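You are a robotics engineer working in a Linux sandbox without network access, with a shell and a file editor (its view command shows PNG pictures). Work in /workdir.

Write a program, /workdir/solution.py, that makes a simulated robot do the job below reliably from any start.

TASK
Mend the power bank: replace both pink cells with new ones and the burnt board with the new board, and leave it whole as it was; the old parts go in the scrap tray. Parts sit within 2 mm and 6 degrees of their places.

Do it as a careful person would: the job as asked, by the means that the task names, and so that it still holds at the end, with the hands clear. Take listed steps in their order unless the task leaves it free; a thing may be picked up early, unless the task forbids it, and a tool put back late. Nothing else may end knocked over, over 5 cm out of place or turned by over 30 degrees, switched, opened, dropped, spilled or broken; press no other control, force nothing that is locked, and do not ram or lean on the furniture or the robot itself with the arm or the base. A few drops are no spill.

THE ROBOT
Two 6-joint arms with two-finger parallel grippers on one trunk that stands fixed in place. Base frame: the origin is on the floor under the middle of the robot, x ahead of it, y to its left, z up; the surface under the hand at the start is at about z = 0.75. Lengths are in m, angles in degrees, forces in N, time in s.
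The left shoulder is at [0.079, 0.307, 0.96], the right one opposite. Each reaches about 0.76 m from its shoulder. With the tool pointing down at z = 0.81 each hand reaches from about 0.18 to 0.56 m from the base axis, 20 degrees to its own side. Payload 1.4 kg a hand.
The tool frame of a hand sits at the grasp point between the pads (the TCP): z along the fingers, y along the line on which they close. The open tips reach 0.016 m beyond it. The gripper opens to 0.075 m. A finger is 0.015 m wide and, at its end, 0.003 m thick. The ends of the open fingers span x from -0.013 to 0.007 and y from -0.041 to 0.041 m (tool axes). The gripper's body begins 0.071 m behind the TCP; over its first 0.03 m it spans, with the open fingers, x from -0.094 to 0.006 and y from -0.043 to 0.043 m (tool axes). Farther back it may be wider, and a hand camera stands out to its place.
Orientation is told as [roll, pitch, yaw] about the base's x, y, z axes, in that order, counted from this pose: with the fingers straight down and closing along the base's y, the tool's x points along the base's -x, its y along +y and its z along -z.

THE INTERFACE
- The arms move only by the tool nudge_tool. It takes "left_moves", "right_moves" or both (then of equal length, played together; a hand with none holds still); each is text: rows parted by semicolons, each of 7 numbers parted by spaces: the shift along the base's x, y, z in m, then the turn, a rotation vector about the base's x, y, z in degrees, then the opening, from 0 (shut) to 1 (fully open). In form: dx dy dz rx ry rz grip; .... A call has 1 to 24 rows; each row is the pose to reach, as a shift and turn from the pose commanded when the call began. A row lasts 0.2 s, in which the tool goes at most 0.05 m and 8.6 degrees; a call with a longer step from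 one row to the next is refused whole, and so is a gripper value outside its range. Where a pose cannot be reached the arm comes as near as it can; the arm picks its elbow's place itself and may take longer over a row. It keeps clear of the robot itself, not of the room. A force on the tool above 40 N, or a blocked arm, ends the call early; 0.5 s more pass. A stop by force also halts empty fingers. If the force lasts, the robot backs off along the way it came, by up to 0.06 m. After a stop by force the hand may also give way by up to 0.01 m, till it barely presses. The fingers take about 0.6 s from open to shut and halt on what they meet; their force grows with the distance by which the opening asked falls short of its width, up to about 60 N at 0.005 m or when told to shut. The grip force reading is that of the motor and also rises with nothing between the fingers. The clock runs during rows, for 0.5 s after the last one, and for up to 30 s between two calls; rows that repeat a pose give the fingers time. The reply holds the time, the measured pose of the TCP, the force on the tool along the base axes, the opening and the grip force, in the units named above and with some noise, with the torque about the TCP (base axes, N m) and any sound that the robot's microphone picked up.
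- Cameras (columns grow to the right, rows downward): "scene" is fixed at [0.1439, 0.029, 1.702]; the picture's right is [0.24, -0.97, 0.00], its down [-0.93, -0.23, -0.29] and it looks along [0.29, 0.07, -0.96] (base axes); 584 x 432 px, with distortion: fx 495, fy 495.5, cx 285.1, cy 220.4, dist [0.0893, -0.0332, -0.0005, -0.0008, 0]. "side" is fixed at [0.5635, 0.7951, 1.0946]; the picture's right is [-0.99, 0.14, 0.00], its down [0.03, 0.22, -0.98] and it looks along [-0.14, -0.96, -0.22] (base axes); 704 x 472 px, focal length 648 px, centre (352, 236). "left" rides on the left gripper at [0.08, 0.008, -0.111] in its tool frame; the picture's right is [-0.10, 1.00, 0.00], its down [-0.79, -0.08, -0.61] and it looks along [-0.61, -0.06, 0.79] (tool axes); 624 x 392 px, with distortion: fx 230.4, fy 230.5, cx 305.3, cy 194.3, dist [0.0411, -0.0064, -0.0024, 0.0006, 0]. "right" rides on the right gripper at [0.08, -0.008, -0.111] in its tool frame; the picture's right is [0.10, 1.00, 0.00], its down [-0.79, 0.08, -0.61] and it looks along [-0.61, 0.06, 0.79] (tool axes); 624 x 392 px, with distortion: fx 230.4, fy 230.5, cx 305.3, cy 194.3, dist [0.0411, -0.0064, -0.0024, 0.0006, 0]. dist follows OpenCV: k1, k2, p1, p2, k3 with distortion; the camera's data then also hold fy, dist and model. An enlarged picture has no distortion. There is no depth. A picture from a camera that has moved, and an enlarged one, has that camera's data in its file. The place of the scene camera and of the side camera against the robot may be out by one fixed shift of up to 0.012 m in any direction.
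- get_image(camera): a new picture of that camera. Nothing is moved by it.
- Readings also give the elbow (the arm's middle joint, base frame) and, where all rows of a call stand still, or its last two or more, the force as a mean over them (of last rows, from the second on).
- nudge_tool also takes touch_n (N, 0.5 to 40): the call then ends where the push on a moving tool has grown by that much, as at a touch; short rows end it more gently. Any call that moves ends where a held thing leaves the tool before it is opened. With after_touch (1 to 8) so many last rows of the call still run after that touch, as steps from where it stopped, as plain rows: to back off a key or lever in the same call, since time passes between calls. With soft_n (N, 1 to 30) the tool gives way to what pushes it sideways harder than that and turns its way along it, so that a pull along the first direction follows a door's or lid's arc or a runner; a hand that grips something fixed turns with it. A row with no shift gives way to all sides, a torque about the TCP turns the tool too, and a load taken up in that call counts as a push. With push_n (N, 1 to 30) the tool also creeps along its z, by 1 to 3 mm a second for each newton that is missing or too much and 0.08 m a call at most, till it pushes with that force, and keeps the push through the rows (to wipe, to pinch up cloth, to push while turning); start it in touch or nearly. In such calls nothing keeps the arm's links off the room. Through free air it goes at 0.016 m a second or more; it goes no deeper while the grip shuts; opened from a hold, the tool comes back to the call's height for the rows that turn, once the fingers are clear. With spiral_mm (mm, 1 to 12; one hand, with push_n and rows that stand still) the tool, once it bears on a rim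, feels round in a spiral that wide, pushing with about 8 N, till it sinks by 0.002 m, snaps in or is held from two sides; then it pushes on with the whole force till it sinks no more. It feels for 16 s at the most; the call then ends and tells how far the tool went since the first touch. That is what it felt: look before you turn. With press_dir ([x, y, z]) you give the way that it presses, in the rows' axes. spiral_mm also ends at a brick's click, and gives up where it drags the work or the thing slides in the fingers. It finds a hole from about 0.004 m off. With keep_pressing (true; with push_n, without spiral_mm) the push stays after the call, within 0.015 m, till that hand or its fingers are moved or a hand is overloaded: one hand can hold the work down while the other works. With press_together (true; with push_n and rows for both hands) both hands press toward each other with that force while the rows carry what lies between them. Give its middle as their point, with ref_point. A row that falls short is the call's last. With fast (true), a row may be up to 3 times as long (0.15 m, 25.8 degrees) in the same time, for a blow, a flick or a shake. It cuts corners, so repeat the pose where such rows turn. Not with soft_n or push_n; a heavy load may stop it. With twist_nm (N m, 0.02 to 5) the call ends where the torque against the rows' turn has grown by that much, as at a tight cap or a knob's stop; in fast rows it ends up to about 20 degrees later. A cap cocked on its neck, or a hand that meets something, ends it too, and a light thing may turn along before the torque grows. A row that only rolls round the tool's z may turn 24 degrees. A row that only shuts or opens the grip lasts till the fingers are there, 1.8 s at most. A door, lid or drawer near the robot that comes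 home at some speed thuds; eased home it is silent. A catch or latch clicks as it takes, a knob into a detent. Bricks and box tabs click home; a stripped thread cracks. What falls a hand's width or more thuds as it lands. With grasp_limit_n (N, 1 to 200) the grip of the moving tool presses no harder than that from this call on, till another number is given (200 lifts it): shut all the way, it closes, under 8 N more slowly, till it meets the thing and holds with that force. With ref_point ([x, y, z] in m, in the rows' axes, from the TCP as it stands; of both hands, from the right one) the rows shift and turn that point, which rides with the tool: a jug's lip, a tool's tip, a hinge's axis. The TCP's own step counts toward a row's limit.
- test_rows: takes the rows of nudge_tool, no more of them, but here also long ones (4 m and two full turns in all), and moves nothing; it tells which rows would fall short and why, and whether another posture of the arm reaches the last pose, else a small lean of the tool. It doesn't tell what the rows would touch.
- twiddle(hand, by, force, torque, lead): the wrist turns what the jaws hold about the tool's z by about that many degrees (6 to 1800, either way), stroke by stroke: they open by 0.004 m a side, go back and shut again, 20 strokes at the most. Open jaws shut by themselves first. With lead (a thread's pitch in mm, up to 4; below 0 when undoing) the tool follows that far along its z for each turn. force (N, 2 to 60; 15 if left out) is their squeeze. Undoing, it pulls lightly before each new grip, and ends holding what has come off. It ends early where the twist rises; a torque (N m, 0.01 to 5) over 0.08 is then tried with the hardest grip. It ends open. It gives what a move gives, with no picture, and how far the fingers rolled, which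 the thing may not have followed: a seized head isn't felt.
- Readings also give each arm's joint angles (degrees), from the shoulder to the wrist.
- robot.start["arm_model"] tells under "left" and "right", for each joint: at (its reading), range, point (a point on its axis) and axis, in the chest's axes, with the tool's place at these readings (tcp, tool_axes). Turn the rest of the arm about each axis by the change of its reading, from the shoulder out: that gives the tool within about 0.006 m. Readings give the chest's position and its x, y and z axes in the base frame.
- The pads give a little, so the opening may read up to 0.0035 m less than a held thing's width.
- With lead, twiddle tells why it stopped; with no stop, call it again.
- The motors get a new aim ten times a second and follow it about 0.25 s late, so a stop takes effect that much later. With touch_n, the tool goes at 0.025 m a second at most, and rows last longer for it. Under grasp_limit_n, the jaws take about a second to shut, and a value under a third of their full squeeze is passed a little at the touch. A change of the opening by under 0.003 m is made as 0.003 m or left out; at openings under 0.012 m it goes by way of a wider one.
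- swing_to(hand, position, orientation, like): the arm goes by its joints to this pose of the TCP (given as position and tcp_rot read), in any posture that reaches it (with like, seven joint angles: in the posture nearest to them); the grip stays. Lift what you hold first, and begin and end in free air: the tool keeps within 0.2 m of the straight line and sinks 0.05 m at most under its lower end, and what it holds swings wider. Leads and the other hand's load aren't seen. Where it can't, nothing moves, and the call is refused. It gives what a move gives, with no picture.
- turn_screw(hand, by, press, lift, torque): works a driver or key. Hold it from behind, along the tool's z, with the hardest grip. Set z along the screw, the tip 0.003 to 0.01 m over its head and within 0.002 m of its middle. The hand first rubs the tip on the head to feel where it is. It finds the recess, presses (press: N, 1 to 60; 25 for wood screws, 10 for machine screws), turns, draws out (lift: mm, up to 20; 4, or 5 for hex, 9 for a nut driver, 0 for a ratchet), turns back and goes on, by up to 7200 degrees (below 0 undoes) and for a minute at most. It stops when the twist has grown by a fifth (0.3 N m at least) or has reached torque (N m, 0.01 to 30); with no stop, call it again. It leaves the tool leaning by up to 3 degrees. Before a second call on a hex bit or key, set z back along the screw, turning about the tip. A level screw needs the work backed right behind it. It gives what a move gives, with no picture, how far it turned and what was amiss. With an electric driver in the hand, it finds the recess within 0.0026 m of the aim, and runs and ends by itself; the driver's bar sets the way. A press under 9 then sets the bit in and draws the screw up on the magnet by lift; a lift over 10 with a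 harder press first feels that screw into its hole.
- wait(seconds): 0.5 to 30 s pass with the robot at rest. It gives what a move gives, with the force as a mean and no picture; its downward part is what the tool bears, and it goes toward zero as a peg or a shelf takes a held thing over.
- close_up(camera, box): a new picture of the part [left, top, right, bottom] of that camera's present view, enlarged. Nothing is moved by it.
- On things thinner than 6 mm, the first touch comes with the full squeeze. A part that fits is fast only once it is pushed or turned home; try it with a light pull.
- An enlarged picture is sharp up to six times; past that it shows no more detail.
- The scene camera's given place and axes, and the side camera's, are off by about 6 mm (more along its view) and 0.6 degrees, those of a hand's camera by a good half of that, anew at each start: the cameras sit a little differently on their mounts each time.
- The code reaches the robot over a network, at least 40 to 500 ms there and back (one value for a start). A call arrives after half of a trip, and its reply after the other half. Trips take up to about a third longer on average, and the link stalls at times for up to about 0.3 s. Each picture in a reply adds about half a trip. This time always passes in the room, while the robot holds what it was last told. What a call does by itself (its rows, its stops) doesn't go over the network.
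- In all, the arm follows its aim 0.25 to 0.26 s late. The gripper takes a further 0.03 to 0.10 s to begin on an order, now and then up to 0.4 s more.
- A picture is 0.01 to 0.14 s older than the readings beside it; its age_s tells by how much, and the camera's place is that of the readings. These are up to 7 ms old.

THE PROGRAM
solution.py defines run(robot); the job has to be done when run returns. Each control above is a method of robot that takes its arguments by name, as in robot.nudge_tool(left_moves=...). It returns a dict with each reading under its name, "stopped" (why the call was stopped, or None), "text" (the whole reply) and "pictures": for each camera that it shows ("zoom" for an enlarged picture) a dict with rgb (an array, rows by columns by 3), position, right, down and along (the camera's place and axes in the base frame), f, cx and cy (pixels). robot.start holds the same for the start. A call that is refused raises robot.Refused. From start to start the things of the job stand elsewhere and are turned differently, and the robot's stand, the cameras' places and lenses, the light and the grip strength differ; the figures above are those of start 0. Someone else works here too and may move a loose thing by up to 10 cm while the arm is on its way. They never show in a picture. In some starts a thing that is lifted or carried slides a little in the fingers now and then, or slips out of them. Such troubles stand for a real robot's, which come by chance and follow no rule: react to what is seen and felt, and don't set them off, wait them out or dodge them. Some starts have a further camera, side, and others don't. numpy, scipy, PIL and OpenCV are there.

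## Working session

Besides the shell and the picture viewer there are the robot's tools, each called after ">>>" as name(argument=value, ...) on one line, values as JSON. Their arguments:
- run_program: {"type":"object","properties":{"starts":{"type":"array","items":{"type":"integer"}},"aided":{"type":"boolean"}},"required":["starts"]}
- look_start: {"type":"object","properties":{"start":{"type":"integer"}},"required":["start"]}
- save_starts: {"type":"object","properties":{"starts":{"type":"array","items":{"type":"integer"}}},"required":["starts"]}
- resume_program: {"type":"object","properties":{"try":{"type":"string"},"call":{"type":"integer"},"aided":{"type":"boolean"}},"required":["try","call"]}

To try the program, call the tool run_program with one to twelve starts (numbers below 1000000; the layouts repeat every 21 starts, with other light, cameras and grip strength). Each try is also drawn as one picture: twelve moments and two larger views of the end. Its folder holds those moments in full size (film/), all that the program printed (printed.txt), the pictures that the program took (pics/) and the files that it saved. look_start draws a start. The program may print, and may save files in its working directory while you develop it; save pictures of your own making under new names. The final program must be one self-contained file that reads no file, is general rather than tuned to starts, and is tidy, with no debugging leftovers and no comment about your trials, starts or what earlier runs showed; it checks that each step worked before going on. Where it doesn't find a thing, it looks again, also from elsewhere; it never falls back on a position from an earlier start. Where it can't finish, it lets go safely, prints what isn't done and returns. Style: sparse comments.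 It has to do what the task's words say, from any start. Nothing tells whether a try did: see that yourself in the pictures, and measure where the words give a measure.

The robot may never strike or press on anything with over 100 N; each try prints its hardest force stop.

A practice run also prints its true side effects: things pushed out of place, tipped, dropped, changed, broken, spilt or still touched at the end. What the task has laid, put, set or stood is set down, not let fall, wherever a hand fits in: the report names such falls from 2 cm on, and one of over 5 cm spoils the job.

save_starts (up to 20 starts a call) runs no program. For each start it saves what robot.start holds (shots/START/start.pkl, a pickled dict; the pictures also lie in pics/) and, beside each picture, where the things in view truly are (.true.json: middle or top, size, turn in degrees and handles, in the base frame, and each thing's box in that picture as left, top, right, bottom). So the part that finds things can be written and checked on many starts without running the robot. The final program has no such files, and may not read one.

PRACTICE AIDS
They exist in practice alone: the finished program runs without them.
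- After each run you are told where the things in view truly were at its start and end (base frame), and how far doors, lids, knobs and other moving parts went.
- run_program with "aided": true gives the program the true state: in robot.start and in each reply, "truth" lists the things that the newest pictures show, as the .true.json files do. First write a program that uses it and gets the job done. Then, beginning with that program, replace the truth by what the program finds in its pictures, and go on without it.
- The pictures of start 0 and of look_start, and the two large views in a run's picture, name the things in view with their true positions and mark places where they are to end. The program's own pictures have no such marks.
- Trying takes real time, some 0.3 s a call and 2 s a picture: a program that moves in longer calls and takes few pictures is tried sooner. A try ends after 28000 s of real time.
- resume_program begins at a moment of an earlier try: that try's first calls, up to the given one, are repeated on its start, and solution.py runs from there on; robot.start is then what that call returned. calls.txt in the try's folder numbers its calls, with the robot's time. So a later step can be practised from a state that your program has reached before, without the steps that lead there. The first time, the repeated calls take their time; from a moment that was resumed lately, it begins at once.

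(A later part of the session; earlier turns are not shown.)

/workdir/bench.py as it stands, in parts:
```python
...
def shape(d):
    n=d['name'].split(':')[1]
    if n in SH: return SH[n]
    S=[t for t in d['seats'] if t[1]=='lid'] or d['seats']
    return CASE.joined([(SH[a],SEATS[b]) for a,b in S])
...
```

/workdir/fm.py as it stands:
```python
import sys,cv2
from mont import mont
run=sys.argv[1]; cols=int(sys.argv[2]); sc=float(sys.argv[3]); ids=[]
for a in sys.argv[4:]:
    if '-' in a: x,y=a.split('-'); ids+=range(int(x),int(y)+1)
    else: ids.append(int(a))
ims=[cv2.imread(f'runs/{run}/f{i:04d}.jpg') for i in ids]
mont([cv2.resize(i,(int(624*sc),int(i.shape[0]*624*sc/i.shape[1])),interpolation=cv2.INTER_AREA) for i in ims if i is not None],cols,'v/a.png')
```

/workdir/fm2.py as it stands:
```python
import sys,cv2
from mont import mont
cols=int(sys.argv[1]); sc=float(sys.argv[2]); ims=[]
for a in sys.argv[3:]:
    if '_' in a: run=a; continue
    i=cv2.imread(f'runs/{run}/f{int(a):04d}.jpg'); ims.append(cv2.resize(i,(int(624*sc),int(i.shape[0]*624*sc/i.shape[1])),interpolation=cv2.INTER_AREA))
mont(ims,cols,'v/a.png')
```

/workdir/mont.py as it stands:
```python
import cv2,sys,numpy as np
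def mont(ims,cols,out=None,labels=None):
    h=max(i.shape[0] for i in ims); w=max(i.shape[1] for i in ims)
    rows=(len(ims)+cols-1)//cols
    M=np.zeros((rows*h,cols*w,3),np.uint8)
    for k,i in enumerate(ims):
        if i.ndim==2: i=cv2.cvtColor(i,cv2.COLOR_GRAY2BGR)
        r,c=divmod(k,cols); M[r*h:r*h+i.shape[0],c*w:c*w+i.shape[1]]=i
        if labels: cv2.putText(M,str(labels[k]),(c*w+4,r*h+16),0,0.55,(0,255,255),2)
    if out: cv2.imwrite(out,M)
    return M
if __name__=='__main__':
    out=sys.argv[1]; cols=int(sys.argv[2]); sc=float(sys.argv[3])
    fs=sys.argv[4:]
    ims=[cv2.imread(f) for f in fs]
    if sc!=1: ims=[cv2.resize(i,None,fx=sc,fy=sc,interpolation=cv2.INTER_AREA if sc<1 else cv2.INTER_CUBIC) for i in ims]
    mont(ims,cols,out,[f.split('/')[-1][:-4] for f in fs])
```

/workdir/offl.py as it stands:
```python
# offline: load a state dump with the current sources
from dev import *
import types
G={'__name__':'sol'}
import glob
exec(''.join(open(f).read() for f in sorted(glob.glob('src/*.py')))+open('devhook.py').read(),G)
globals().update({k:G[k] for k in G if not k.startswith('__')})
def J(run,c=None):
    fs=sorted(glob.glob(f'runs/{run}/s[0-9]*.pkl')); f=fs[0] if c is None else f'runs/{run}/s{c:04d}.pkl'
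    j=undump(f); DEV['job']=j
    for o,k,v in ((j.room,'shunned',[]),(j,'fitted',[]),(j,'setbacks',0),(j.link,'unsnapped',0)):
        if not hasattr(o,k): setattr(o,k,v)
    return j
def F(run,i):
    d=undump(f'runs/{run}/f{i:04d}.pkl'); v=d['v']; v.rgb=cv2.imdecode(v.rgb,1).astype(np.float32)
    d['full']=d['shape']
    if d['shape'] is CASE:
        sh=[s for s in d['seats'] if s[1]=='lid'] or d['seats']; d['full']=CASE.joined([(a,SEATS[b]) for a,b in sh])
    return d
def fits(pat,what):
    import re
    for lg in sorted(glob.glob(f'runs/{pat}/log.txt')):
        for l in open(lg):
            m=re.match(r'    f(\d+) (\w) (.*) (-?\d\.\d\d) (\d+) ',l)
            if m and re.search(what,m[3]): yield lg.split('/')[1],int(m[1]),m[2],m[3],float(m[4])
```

View /workdir/runs/047_start84/film.png

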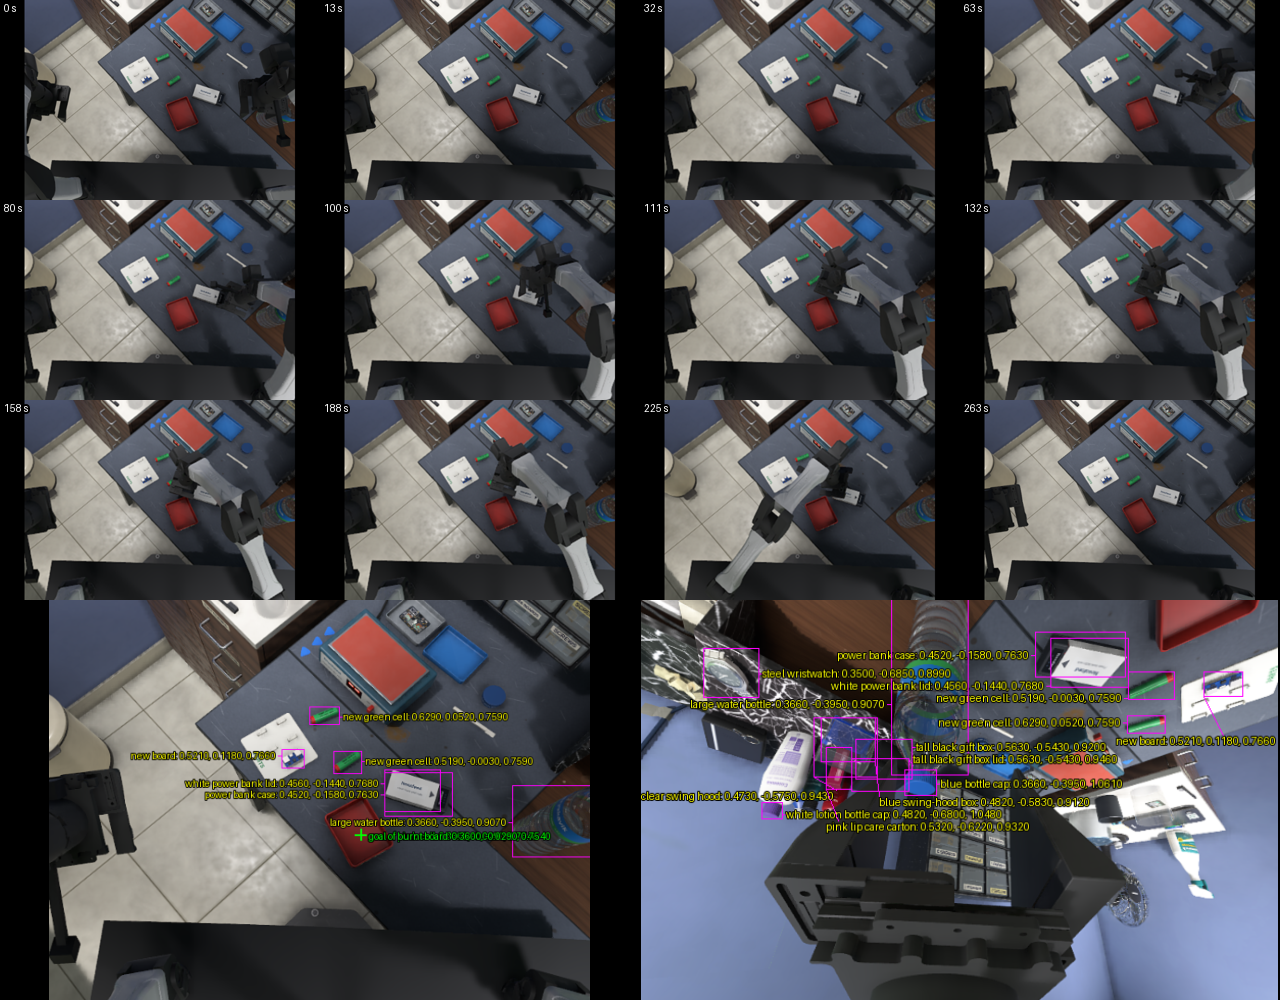

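```bash
cd /workdir; python3 fm.py 047_start84 3 0.6 27 29 30 34 59 64; grep -v "^    wait\|  way" runs/047_start78/log.txt | grep -A45 -m1 "cell clip is not" | cut -c1-130; grep "SET_DOWN.*clip" runs/047_start78/log.txt
```

```text
  !! c493 the cell clip is not to be seen
RECOVER c493
FIND c493 cell clip
    f168 l spot:cell clip 0.44 55 [ 3.1 -0.6 0.8 1.4 1.2 3.2]
    f169 l spot:cell clip 0.44 56 [ 3.1 -0.6 0.8 1.4 1.2 3.2]
    f170 l spot:cell clip 0.44 56 [ 3.1 -0.6 0.8 1.4 1.2 3.2]
    f171 s spot:cell clip 0.53 68 [ 1.1 2.6 8. -0.9 6.1 2.9]
    f172 s spot:cell clip 0.53 67 [ 1. 0.7 7.3 -0.2 6.1 2.8]
    f173 s spot:cell clip 0.53 68 [ 1.1 2.6 8.2 -0.9 6.1 2.9]
    f174 l spot:cell clip 0.45 59 [ 6.3 -5.9 0.9 0.5 2.3 -7.1]
    f175 l spot:cell clip 0.45 59 [ 6.3 -5.9 0.9 0.5 2.3 -7.1]
    f176 l spot:cell clip 0.45 59 [ 6.3 -5.9 0.9 0.5 2.3 -7.1]
    f177 r spot:cell clip 0.45 60 [ 4.9 3. 1.2 -0.1 2.3 2.7]
    f178 r spot:cell clip 0.45 60 [ 4.9 3. 1.2 -0.1 2.3 2.7]
    f179 r spot:cell clip 0.45 60 [ 4.9 3. 1.2 -0.1 2.3 2.7]
    f180 l spot:cell clip 0.47 63 [ 4.6 0.6 0.1 -3.1 1.9 1.1]
    f181 l spot:cell clip 0.47 63 [ 4.6 0.6 0.1 -3.1 1.9 1.1]
    f182 l spot:cell clip 0.47 63 [ 4.6 0.6 0.1 -3.1 1.9 1.1]
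    f183 r spot:cell clip 0.48 63 [ 5.1 -0.4 2.1 1.5 2.4 3.5]
    f184 r spot:cell clip 0.48 63 [ 5.1 -0.4 2.1 1.5 2.4 3.5]
    f185 r spot:cell clip 0.48 63 [ 5.1 -0.4 2.1 1.5 2.4 3.5]
    f186 s spot:cell clip 0.54 69 [-0.3 1.7 8.3 -0.5 6.1 2.8]
    f187 s spot:cell clip 0.54 69 [-0.3 -0.3 8.3 -0.5 6.1 2.8]
    f188 s spot:cell clip 0.54 69 [-0.3 1.7 8.3 -0.5 6.1 2.8]
    f189 l spot:cell clip 0.45 59 [ 5.6 -4.5 0.9 0.5 2.1 -7.1]
    f190 l spot:cell clip 0.45 59 [ 5.6 -4.5 0.9 0.5 2.1 -7.1]
    f191 l spot:cell clip 0.45 59 [ 5.6 -4.5 0.9 0.5 2.1 -7.1]
    f192 r spot:cell clip 0.44 60 [4.8 2.6 1.1 0. 2.3 2.9]
    f193 r spot:cell clip 0.44 60 [4.8 2.6 1.1 0. 2.3 2.9]
    f194 r spot:cell clip 0.44 60 [4.8 2.6 1.1 0. 2.3 2.9]
    f195 l spot:cell clip 0.48 64 [ 4.7 -0.3 0.4 -2.8 1.9 1.3]
    f196 l spot:cell clip 0.48 64 [ 4.8 -0.4 0.4 -2.9 1.9 1.2]
    f197 l spot:cell clip 0.48 64 [ 4.8 -0.4 0.4 -2.9 1.9 1.2]
    f198 r spot:cell clip 0.47 62 [3.7 0.8 2.2 1.4 2.3 3.4]
    f199 r spot:cell clip 0.47 62 [3.7 0.8 2.2 1.4 2.3 3.4]
    f200 r spot:cell clip 0.47 62 [3.7 0.8 2.2 1.4 2.3 3.4]
  !! c559 the cell clip cannot be found
RECOVER c559
FIND c559 cell clip
    f201 s spot:cell clip 0.53 68 [ 1.1 2.5 8.3 -1.2 6.1 2.9]
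    f202 s spot:cell clip 0.53 68 [ 1. 0.6 7.4 -0.6 6.1 2.8]
    f203 s spot:cell clip 0.53 68 [ 1.1 2.5 8.3 -1.2 6.1 2.9]
    f204 l spot:cell clip 0.46 60 [ 6.5 -6.1 0.8 0.6 2.2 -7. ]
    f205 l spot:cell clip 0.46 60 [ 6.5 -6.1 0.7 0.6 2.2 -7. ]
    f206 l spot:cell clip 0.46 60 [ 6.5 -6.1 0.7 0.6 2.2 -7. ]
    f207 r spot:cell clip 0.45 60 [ 4.4 3.5 1.4 -0.3 2.2 2.6]
SET_DOWN c165 cell clip [440.  40.] -30 
```

View /workdir/v/a.png

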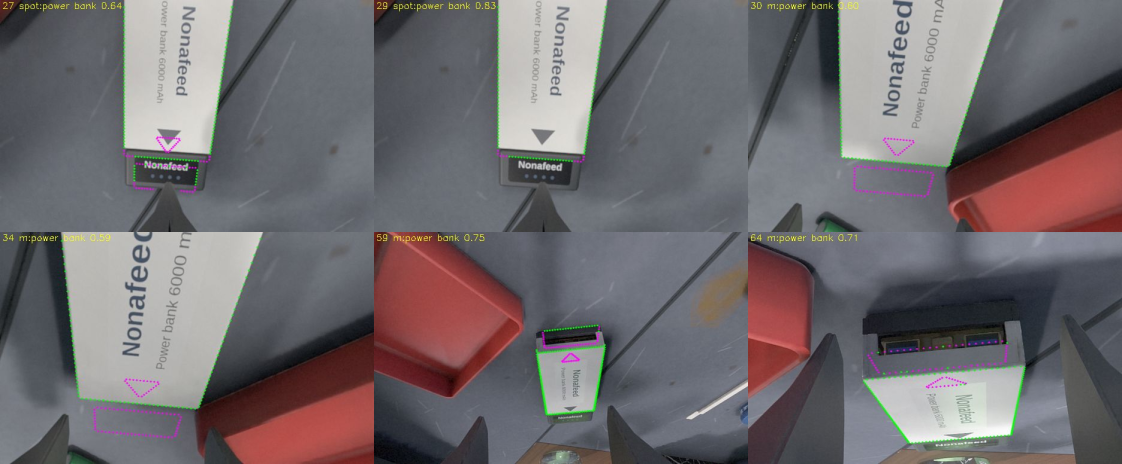

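```bash
cd /workdir; grep -v "^    wait\|  way" runs/047_start78/log.txt | grep -B6 -m1 "cell clip is not" | cut -c1-130; grep -A14 "SET_DOWN.*clip" runs/047_start78/log.txt | cut -c1-130;  grep -n "AT \|^[A-Z_]* c" runs/047_start78/log.txt | cut -c1-110 | head -36; python3 fm.py 047_start78 3 0.6 165 166 168 171 174 180
```

```text
    f163 s spot:burnt board 0.12 18 [-2.8 3.2 1.2 -0.4 0.7 1.9]
    f164 s spot:burnt board 0.40 38 [ -3.4 -2.9 -10.6 -0.2 -5.1 0.7]
    f165 s spot:burnt board 0.09 7 [ 4.1 0.7 -0.9 -0.1 -0.1 -9.4]
PICK_UP c490 cell clip [left cost 0.0 A tilt -18 roll 0/0 last [357.  32.] -90]
    f166 l m:cell clip 0.03 4 [-10.3 -7.2 -0.3 -0. 0.1 2.5]
    f167 l m:cell clip 0.14 18 [-17.6 -24.4 0.4 -0.1 0.4 31.1]
  !! c493 the cell clip is not to be seen
SET_DOWN c165 cell clip [440.  40.] -30 
  way left cost 0.0 top 84
  down [ 3.2 -0.1 0.2 -0. -0.6 0.2] q [ 35. 38. 106. 6. 90. 5.] F [ 0.9 -0.8 -3.2]
  press 4 z 0.2 -> z 0.2 over 23
  grip 60 -> 60.1
    f57 l m:cell clip 0.83 106 [ 0.9 -1.1 2.2 -0.7 -0.8 -0.6]
PULL_OUT c178 pink cell [left cost 1.9 A tilt -30 roll 0/0 last [ 336. -112.] -90]
HOLD_CASE c178 right [57.  0.] -90 
  way left cost 0.0 top 370
  way right cost 0.0 top 364
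    f58 r m:power bank 0.84 349 [-1.5 -0.8 1.5 -0.2 -0.2 0.2]
    f59 r m:power bank 0.82 330 [-0.4 -0.7 0.7 -0.1 -0.1 -0.1]
    f60 r m:power bank 0.84 306 [-0.2 -0.4 0.3 -0.2 -0.2 -0.1]
  down [ 0.8 2.9 -0. 1.2 -0.4 0.2] q [ 24. 38. 116. 2. 49. 31.] F [-0.1 -0.1 -1. ]
  press 18  -> [-0.3 -1.9 -4. -0.8 0.1 0.1] over 74
31:PICK_UP c31 power bank [left cost 0.3 A tilt -18 roll 0/0 last [355.  25.] -90]
43:SET_DOWN c53 power bank [355.  25.] -90 
49:PULL_OUT c66 lid [left cost 3.8 A tilt -25 roll 0/0 mat [400. 320.] 0]
50:HOLD_CASE c66 right [57.  0.] -90 
73:SET_DOWN c110 lid [400. 320.] 0 
80:PULL_OUT c125 cell clip [left cost 2.8 A tilt -30 roll 0/0 mat [440.  40.] -15]
81:HOLD_CASE c125 right [57.  0.] -90 
101:SET_DOWN c165 cell clip [440.  40.] -30 
107:PULL_OUT c178 pink cell [left cost 1.9 A tilt -30 roll 0/0 last [ 336. -112.] -90]
108:HOLD_CASE c178 right [57.  0.] -90 
126:SET_DOWN c215 pink cell [ 336. -112.] -90 scrap tray
135:PICK_UP c230 new cell [left cost 0.0 A tilt -18 roll 0/0 last [373.  30.] -90]
140:RECOVER c232
141:FIND c232 new cell
146:PICK_UP c236 new cell [left cost 1.6 A tilt -18 roll 0/-15 last [373.  30.] -90]
156:PUT_IN c254 new cell left cell
176:INSPECT_TRAY c282
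182:PULL_OUT c286 pink cell [left cost 3.4 A tilt -30 roll 0/0 last [ 385. -119.] -89]
183:HOLD_CASE c286 right [57.  0.] -90 
203:SET_DOWN c326 pink cell [ 385. -119.] -89 scrap tray
212:PICK_UP c341 new cell [left cost 1.6 A tilt -18 roll 0/15 last [341.  32.] -90]
222:PUT_IN c358 new cell right cell
240:INSPECT_TRAY c381
250:PULL_OUT c386 burnt board [left cost 3.2 A tilt -30 roll 0/0 last [ 362. -120.] 0]
251:HOLD_CASE c386 right [54.  5.] -60 
269:SET_DOWN c423 burnt board [ 362. -120.] 0 scrap tray
280:PICK_UP c441 new board [left cost 0.0 A tilt -18 roll 0/0 last [357.  84.] -90]
289:PUT_IN c458 new board board
309:INSPECT_TRAY c484
325:PICK_UP c490 cell clip [left cost 0.0 A tilt -18 roll 0/0 last [357.  32.] -90]
330:RECOVER c493
331:FIND c493 cell clip
374:RECOVER c559
375:FIND c559 cell clip
414:RECOVER c621
415:FIND c621 cell clip
```

View /workdir/v/a.png

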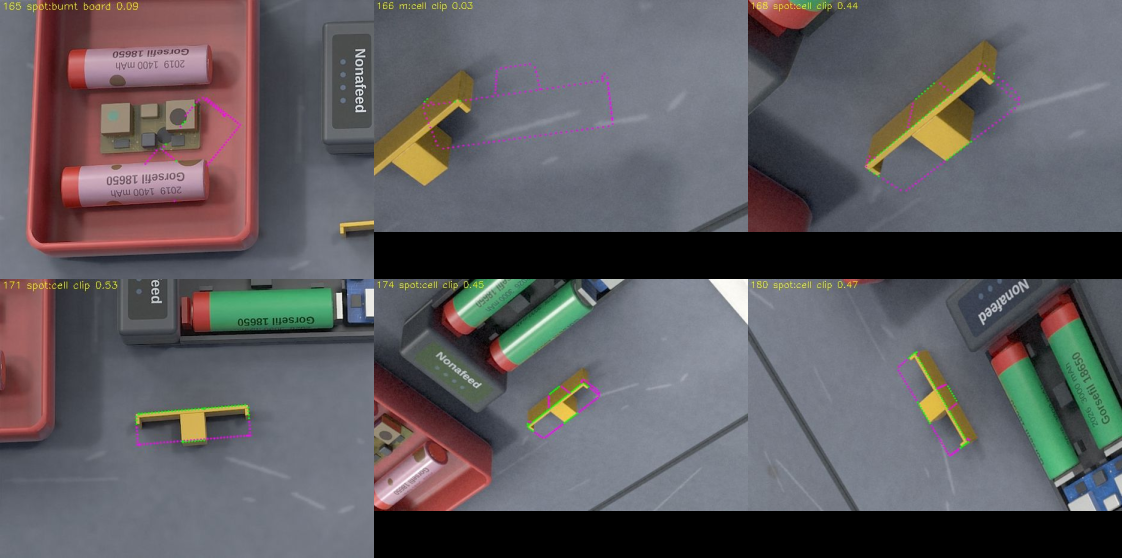

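```bash
cd /workdir; sed -n 126,158p runs/047_start78/log.txt | cut -c1-120; ls runs/047_start78/pics | grep -v "json\|zoom" | head -20; python3 - <<'EOF'
from offl import *
from mont import mont
fs=sorted(glob.glob('runs/047_start78/film/*.png')); print([f.split('/')[-1] for f in fs])
ims=[cv2.imread(f) for f in fs[3:9]]; print(ims[0].shape)
h,w=ims[0].shape[:2]
mont([cv2.resize(i[h//3:,w//5:w*4//5],None,fx=1,fy=1) for i in ims],3,'v/a.png')
EOF
```

```text
SET_DOWN c215 pink cell [ 336. -112.] -90 scrap tray
  way left cost 0.0 top 70
    f66 l held:pink cell 0.65 48 [-0.5 0.2 -0.4 0.8 -0. -0.2]
    f67 l m:scrap tray 0.86 123 [ 0.8 -7.1 0.5 0.3 0.2 0.6]
    f68 l held:pink cell 0.69 48 [-0.5 -2.1 -0.5 1.8 -0. -0.4]
    f69 l m:scrap tray 0.82 114 [-0.2 -0.4 0.1 0.2 0.3 -0.2]
  down [ 1.4 1.1 2.2 0.1 -0.6 -0. ] q [ 52. 45. 91. 18. 70. -31.] F [ 0.4 -1.7 -2.9]
  press 4 z 15.4 -> z 15.1 over 23
  grip 27 -> 26.7
PICK_UP c230 new cell [left cost 0.0 A tilt -18 roll 0/0 last [373.  30.] -90]
  way left cost 0.0 top 83
    f70 l m:new cell 0.00 0 [-0. 0. -0. 0. 0. 0.]
    f71 l m:new cell 0.00 0 [-16.9 -10.6 -1.8 0.2 0.3 -6.2]
  !! c232 the new cell is not to be seen
RECOVER c232
FIND c232 new cell
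    wait
    f72 l spot:new cell 0.77 53 [ 0.7 0.1 2.1 0.3 -0.2 1.1]
    f73 l spot:new cell 0.54 45 [ 0.9 1. 1.8 1. -0.5 1.4]
    f74 l spot:new cell 0.54 45 [-3.1 -7. 1.8 1. -0.6 1.5]
PICK_UP c236 new cell [left cost 1.6 A tilt -18 roll 0/-15 last [373.  30.] -90]
  way left cost 0.0 top 84
    f75 l m:new cell 0.79 87 [ 1.3 2.7 -1.3 0.1 -0.5 -0.3]
    f76 l m:new cell 0.79 87 [-0.3 0.4 -1.5 0.1 -0.4 0.1]
    f77 l m:new cell 0.77 87 [-0.8 -0.9 -0.6 -0.5 -0.6 -0. ]
    wait
    f78 l m:new cell 0.76 86 [-0.6 -0.5 -0.8 -0. -0.4 0. ]
  down [ 0. -0. -0.3 -0.2 0.1 -0. ] q [ 32. 55. 70. 51. 106. 79.] F [ 0.1 0.1 -0.7]
  grip 0 -> 16.8
    f79 l held:new cell 0.87 59 [ 0.3 0.1 -0.7 0.5 -0.5 -0.8]
PUT_IN c254 new cell left cell
  way left cost 0.0 top 70
    wait
000_left.png
000_right.png
000_scene.png
000_side.png
012_scene.png
022_left.png
025_left.png
027_left.png
030_right.png
032_right.png
035_right.png
267_left.png
269_left.png
322_scene.png
426_scene.png
532_scene.png
540_left.png
544_scene.png
547_left.png
550_right.png
['00_0s.png', '01_59s.png', '02_113s.png', '03_210s.png', '04_326s.png', '05_486s.png', '06_680s.png', '07_759s.png', '08_867s.png', '09_1031s.png', '10_1144s.png', '11_1359s.png']
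(400, 640, 3)
```

View /workdir/v/a.png

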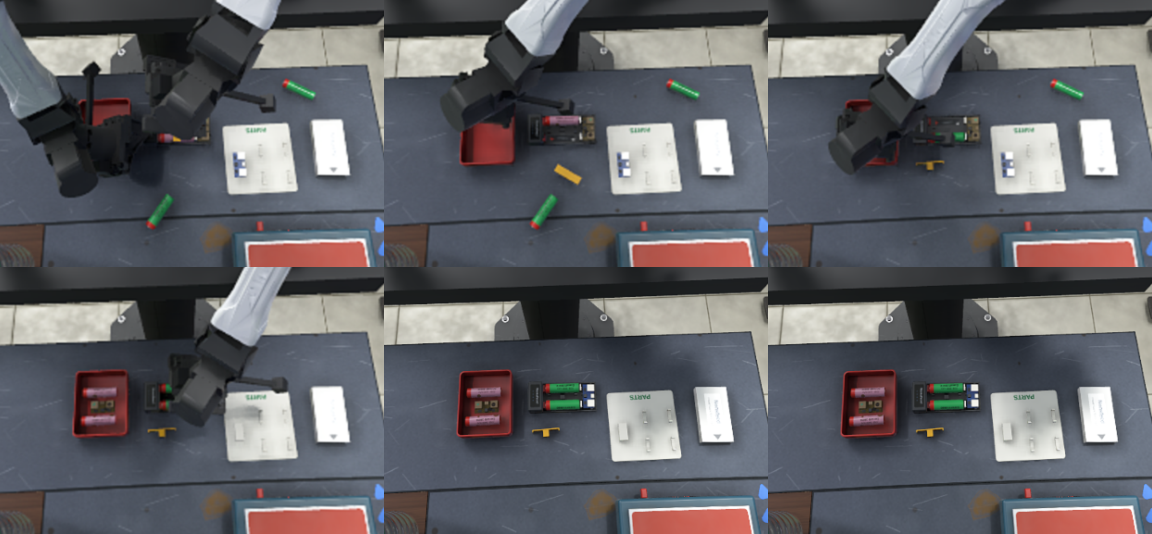

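```bash
cd /workdir; sed -n 158,182p runs/047_start78/log.txt | cut -c1-120; awk '$1==226||$1==230||$1==232||$1==233||$1==236||$1==254||$1==257||$1==282' runs/047_start78/calls.txt; python3 - <<'EOF'
from offl import *
from mont import mont
R='runs/047_start78/'
ims=[cv2.imread(R+f) for f in ('pics/267_left.png','pics/269_left.png','f0070.jpg','f0075.jpg','f0081.jpg','pics/322_scene.png')]
mont([cv2.resize(i,(420,270)) for i in ims],3,'v/a.png')
EOF
```

```text
    wait
    f80 l held:new cell 0.85 57 [-0.9 -0.6 -1.2 -0.6 0. -0.6]
    f81 l m:power bank 0.90 428 [-0.8 -0.2 1. 0.4 -0.2 -0. ]
    f82 l held:new cell 0.87 58 [-1.1 -0.9 -1.4 -1. 0. -0.7]
    f83 l m:power bank 0.88 412 [ 0.1 0.4 0.5 0.3 -0.1 0. ]
    f84 l held:new cell 0.86 57 [-0.7 -0.9 -1.9 -1. 0. -0.5]
    f85 l m:power bank 0.86 389 [ 0.6 -0. 0.6 -0.2 -0.3 0.1]
    f86 l held:new cell 0.85 57 [-0.4 -0.3 -1.2 -0.7 0. -0.6]
    f87 l m:power bank 0.85 376 [-0.3 -0.1 -0.1 -0. -0.1 0. ]
  down [ 0.3 0.7 4. 0.1 -0. 0.1] q [ 39. 37. 101. 31. 75. -47.] F [ 0.8 -1.5 -5.7]
  press 6 [ 0.3 0.7 4. 0.1 -0. 0.1] -> [ 0.4 -0.1 1.2 0.1 0.1 -0.1] over 19
  >> c273 nudge_tool  heard: snap
  press 12 [ 0.4 -0.1 1.2 0.1 0.1 -0.1] -> [-0.4 -0.2 -2.1 0.2 0.3 -0.2] over 39
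  grip 27 -> 26.7
    f88 l m:power bank 0.84 457 [ 1. 0.1 -0.1 0.2 0.2 0.1]
    wait
    f89 l m:power bank 0.87 519 [ 0.3 -0.1 0.6 0.4 0.1 -0.1]
   TRUE [-0. -0.  0.] yaw 0 tilt 71
INSPECT_TRAY c282
  way left cost 0.0 top 370
    f90 s spot:pink cell 0.70 79 [3.7 3.4 9. 0.8 0.3 0.1]
    f91 s spot:pink cell 0.58 68 [ 3.9 -5.8 10. 1.6 -0. -0.1]
    f92 s spot:pink cell 0.58 68 [ 3.9 4.2 9.9 1.6 -0. -0.1]
  booked pink cell True [-1. 19. 16.] err [1.7 2.4]
PULL_OUT c286 pink cell [left cost 3.4 A tilt -30 roll 0/0 last [ 385. -119.] -89]
226 338.7 s nudge_tool
230 344.4 s nudge_tool
232 349.5 s close_up
233 351.2 s get_image
236 352.7 s close_up
254 374.3 s close_up
257 381.6 s close_up
282 408.9 s close_up
```

View /workdir/v/a.png

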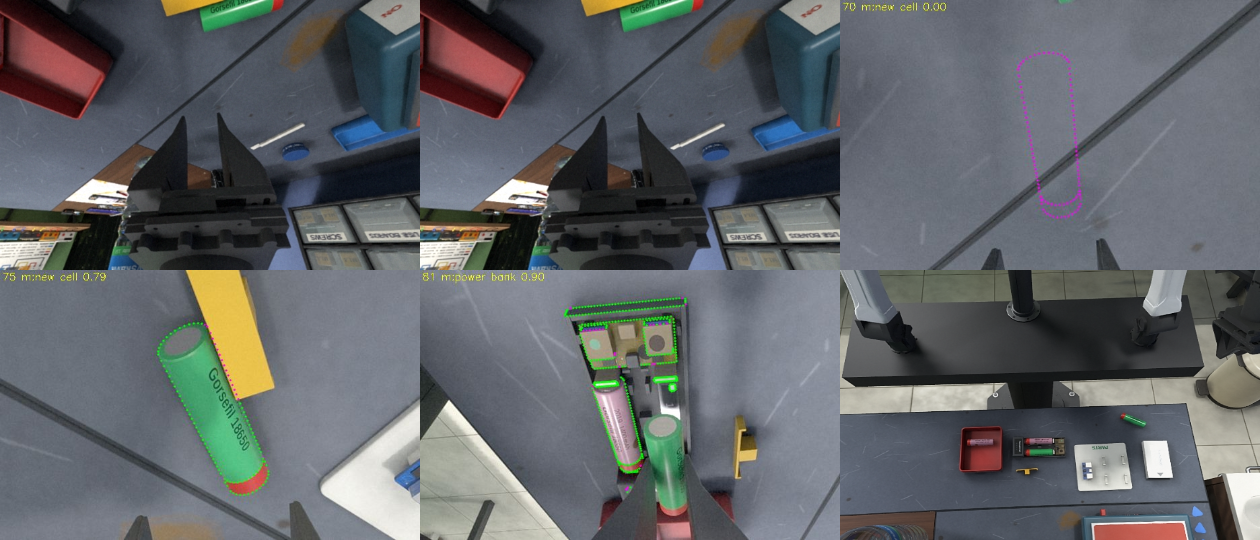

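```bash
cd /workdir; grep -v "^    wait\|  way" runs/047_start89/log.txt | grep -B4 -A12 -m1 '!!' | cut -c1-130; grep "SET_DOWN.* lid\|^AT\|BOTTLE" runs/047_start89/log.txt; echo; grep -v "^    wait\|  way" runs/047_start77/log.txt | grep -B12 -A62 -m1 '!!' | cut -c1-120; echo; grep -A12 "PICK_UP.*new cell.*tilt -4" runs/047_start80/log.txt runs/047_start101/log.txt | grep "PICK\|down\|fine" | cut -c1-150
```

```text
   TRUE [0. 0. 0.] yaw 1 tilt 0
PICK_UP c662 lid [right cost 0.4 A tilt -18 roll 0/0 last [ 434. -142.] 97]
    f196 r m:lid 0.19 45 [13.6 0.9 -0.7 0.6 0.2 1.5]
    f197 r m:lid 0.27 48 [24.3 4.5 -0.6 0.4 0.1 0.8]
  !! c667 the lid is not to be seen
RECOVER c667
FIND c667 lid
    f198 r spot:lid 0.83 226 [-0.3 -0.3 -1.7 0.1 0.4 -4. ]
    f199 r spot:lid 0.95 252 [-0.3 -0.4 -1.7 0. 0.5 -3.9]
    f200 r spot:lid 0.95 252 [-0.3 -0.4 -1.7 0. 0.5 -3.9]
  !! c669 no hand can take the lid where it has to go
RECOVER c669
  !! c669 no hand can take the lid where it has to go
RECOVER c669
  !! c669 no hand can take the lid where it has to go
RECOVER c669
  !! c669 no hand can take the lid where it has to go
SET_DOWN c103 lid [ 540. -160.] -75 
AT lid  [ 590. -150. 749.] -74 err [ 2.4 -6.4] -1
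AT cell clip clip [ 432. -128. 760.] 97 err [-1.2 -1.2] -2
AT pink cell  [375. 84. 766.] 115 err [ 4.5 -2.4] -1
AT pink cell  [405. 106. 767.] 115 err [ 4.8 -3.2] -1
AT burnt board  [419. 49. 756.] -50 err [2.2 2.1] -1
AT power bank  [ 432. -128. 750.] 97 err [-1.2 -1.2] -1
AT scrap tray  [397. 78. 750.] -155
AT new cell left cell [ 416. -130. 763.] 97 err [-1.1 0.1] -1
AT new cell right cell [ 448. -126. 763.] 97 err [-1.3 -1.1] -1
AT new board board [ 438. -178. 759.] 97 err [-2.1 -0.2] 0
BOTTLE [ 364. -324. 750.]

  grip 0 -> 42.4
  >> c415 nudge_tool  heard: pop
    f122 l held:burnt board 0.60 79 [-0.3 0.2 -0.6 -0.1 1. -1. ]
SET_DOWN c421 burnt board [ 320. -180.] -90 
  down [ 0.4 0.5 2. -0.2 -0.3 -0.1] q [ 61. 59. 63. 34. 80. -30.] F [ 0.7 -1.5 -3.6]
  press 4 z 2.0 -> z 1.3 over 25
  grip 52 -> 52.4
    f123 l m:burnt board 0.82 155 [-0.1 -0.1 3.9 -0.3 0.1 0.7]
PICK_UP c434 burnt board [right cost 0.6 B tilt -25 roll 0/0 last [ 347. -272.] 179]
    f124 r m:burnt board 0.77 91 [-3.3 3. -0.5 -0.7 0.2 0.5]
    f125 r m:burnt board 0.42 51 [-0.5 -0.3 -0.4 0. -0.2 0.7]
    f126 r m:burnt board 0.41 41 [-0.5 -0.3 -0.4 0.1 0.1 1.2]
  !! c443 the burnt board is not to be seen
RECOVER c443
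FIND c444 burnt board
    f127 r spot:burnt board 0.43 41 [-8.3 -3.1 9.8 0.1 -0.1 -5.5]
    f128 r spot:burnt board 0.61 52 [-9.6 7.9 -4.4 0.1 -0.7 3.6]
    f129 r spot:burnt board 0.49 55 [-9. 2.7 -1.9 0.3 -0.6 -6.4]
  booked burnt board False None err [-4.6 73.7]
PICK_UP c446 burnt board [right cost 3.2 A tilt -18 roll 0/0 last [ 347. -272.] -1]
    f130 r m:burnt board 0.38 44 [-1.3 -5. 0.7 -0.5 0.6 1. ]
    f131 r m:burnt board 0.50 43 [-1.4 -4.8 0.4 -0.2 0.6 1. ]
  !! c448 the burnt board is not to be seen
RECOVER c448
FIND c448 burnt board
    f132 r spot:burnt board 0.13 15 [ -6.3 -10.9 2.1 7.3 -2.2 21.5]
    f133 r spot:burnt board 0.11 32 [ 3.1 4.3 -2.4 4.4 -0.4 -5.1]
    f134 r spot:burnt board 0.22 14 [-3.9 0.7 4.3 6. -1.8 22.8]
    f135 r spot:burnt board 0.30 30 [-0.3 -3.2 -0.4 4.4 4.7 6.3]
    f136 r spot:burnt board 0.09 12 [-6.9 11.3 3. 2. 1.4 -3.7]
    f137 r spot:burnt board 0.70 55 [ -1.2 0.4 -1.8 -14.6 -4.2 3.7]
    surprise burnt board [ 2.2 2.2 1.1 16. 16. 16. ]
    surprise ('right', 'zero') [0.6 0.6 0.6 1.2 0.8 1. ]
  booked burnt board False None err [ 2.7 72.2]
PICK_UP c451 burnt board [right cost 3.5 A tilt -18 roll 0/0 last [ 347. -272.] -1]
    f138 r m:burnt board 0.63 56 [ 0. -1. -1.6 -9.3 -3.5 -0.6]
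    f139 r m:burnt board 0.67 54 [ -8.1 -2.7 -2.4 -11. 3.3 3.9]
    surprise burnt board [2. 2. 3. 2. 2. 1.]
    surprise ('right', 'zero') [0.6 0.6 0.6 1.2 0.8 1. ]
    f140 r m:burnt board 0.41 67 [ 0.2 -12.4 24.1 -4.9 1.3 1.1]
    f141 r m:burnt board 0.57 48 [ 0.6 -1.4 0.7 -4.4 -1.7 -0.4]
    surprise burnt board [1.7 1.7 0. 0. 0. 5.1]
    f142 r m:burnt board 0.57 58 [ -1. 3.9 -11.3 -2.6 -1.7 -0.6]
    f143 r m:burnt board 0.52 58 [ -0.7 3.7 -10.7 -3.4 1.2 0.8]
    surprise burnt board [12. 12. 0. 0. 0. 3.4]
    f144 r m:burnt board 0.36 63 [-5.7 -6.3 15.4 -1.4 -0.1 7.4]
    f145 r m:burnt board 0.47 55 [-5. -4.4 9.6 -0.7 -2.4 10.3]
  down [-0.5 -1.7 7.4 -0.5 0.3 -0.1] q [ 49. 36. 111. 36. 103. -59.] F [ 2.2 -0.9 -7.6]
  !! c464 the fingers do not get down beside the burnt board
RECOVER c464
PICK_UP c467 burnt board [right cost 1.6 A tilt -18 roll 0/0 last [ 347. -272.] -1]
    f146 r m:burnt board 0.38 49 [ 5.6 3. -14.9 -1.5 -1.1 -0.8]
    f147 r m:burnt board 0.38 48 [ 5.6 2. -11.4 -3. 1.3 0.2]
  !! c469 the burnt board is not to be seen
RECOVER c469
FIND c469 burnt board
    f148 r spot:burnt board 0.87 129 [ 0.2 -1.9 0.6 1.8 -2.3 0.6]
    f149 r spot:burnt board 0.57 101 [ 0.2 -2.1 0.9 -7. -1.6 10.4]
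    f150 r spot:burnt board 0.58 103 [ 0.2 -2.1 0.9 -6.8 -2.2 0.4]
  booked burnt board False None err [ 1.6 15.1]
PICK_UP c471 burnt board [right cost 6.5 B tilt -18 roll 0/0 last [ 347. -272.] 179]
    f151 r m:burnt board 0.70 87 [ 2.5 -2.6 -0.2 -1.5 -0.1 -0.2]
    f152 r m:burnt board 0.70 88 [ 2.5 -2.6 -0.2 -1.5 -0.1 -0.1]
    f153 r m:burnt board 0.78 80 [ 0.1 -0.9 -0.7 -1.3 1.1 0.9]
    f154 r m:burnt board 0.79 86 [-0.4 0.4 -0.1 -1. -0.5 -0.1]
    f155 r m:burnt board 0.48 55 [-0.4 -0.1 -0.7 0.4 -0.5 0.1]
    f156 r m:burnt board 0.49 52 [-0.5 0.1 -0.9 0.4 1.4 1.5]
  down [-0.8 1.5 -0.7 0.1 0.2 -0. ] q [ 26. 20. 133. 20. 77. -70.] F [ 0. -0.1 1.1]
    fine [-0. 0.2 -0.3] F 0.5
  grip 0 -> 42.4
    f157 r held:burnt board 0.72 68 [ 1.5 -1. -0.7 1.8 -1.1 -1.2]
SET_DOWN c488 burnt board [ 347. -272.] 179 scrap tray
    f158 r held:burnt board 0.23 25 [ 0.4 0.2 -0.8 -1.3 0.5 0.6]
    f159 r held:burnt board 0.24 18 [ 4.6 0.3 2.4 -0.7 2.8 0.3]
    f160 r m:scrap tray 0.83 75 [ 1.1 10.2 0. 0.6 -0.7 0.2]

runs/047_start80/log.txt:PICK_UP c226 new cell [left cost 12.2 A tilt -45 roll 10/30 last [367. 137.] 38]
runs/047_start80/log.txt-  down [ 0.3 0.9 -0.4 -0. -0.2 -0.2] q [ 22. 74. 45. 17. 85. -17.] F [ 1.7 -0.6 -2.1]
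runs/047_start101/log.txt:PICK_UP c247 new cell [left cost 11.8 A tilt -45 roll 10/30 last [352. 150.] 39]
runs/047_start101/log.txt-  down [ 0.2 0. -0. 0.2 0.1 -0. ] q [ 23. 73. 46. 17. 86. -16.] F [ 0.1 -0.1 -0.1]
```

```bash
cd /workdir; python3 fm2.py 4 0.5 047_start77 123 124 125 128 155 158 046_start59 150 046_start51 133; grep -n "^[A-Z_]* c\|down" runs/047_start80/log.txt | head -12 | cut -c1-150; grep "^[A-Z_]* c" runs/047_start80/log.txt | tail -3 | cut -c1-150;  grep -A2 "down" runs/047_start80/log.txt | tail -4| cut -c1-150
```

```text
23:PICK_UP c28 power bank [left cost 6.3 A tilt -30 roll 0/0 last [385. 130.] 40]
32:  down [-0.6 0.7 -0.4 0.1 -0. 0.1] q [ 20. 66. 53. 36. 77. -22.] F [ 0.1 -0.1 -0.4]
35:SET_DOWN c50 power bank [385. 130.] 40 
37:  down [ 1.3 -0.2 -0.9 -0.3 -0.1 0.2] q [ 26. 34. 113. 21. 116. 64.] F [ 0.7 -0.1 -1.4]
41:PULL_OUT c63 lid [right cost 3.7 A tilt -30 roll 0/0 mat [540. -60.] 45]
42:HOLD_CASE c63 left [54.  5.] 120 
46:  down [ 1.6 1.3 -1. -0. -0.4 0.2] q [ 7. 53. 79. 59. 56. -14.] F [-0.6 -1.2 -2.7]
56:  down [-1.3 -0.7 -0.3 -0.2 0. -0.2] q [57. 47. 86. 16. 97. 16.] F [-0.1 -0. 0.1]
61:SET_DOWN c102 lid [540. -60.] 45 
63:  down [-0.7 -0.6 -4. 0.2 0. 0. ] q [ 26. 52. 79. 18. 79. -16.] F [ 0.4 0.1 -0.7]
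68:PULL_OUT c116 cell clip [right cost 3.6 A tilt -35 roll 0/0 mat [480. 160.] 45]
69:HOLD_CASE c116 left [54.  5.] 120 
PICK_UP c601 power bank [left cost 17.2 A tilt -30 roll 0/0 last [560. 114.] -47]
SET_DOWN c619 power bank [560. 114.] -47 
AT cell clip clip [559. 115. 760.] -47 err [ 4.2 -13.3] -3
--
  down [ 0.6 0.1 0.6 0.2 -0. 0.3] q [ 19. 66. 52. 36. 77. -22.] F [ 1.7 -0.9 -2.9]
  press 4 [ 0. 0. -9.8 0. 0. 0. ] -> [-0.7 0.9 -0.5 0.2 0.4 0. ] over 26
  grip 67 -> 67.3
```

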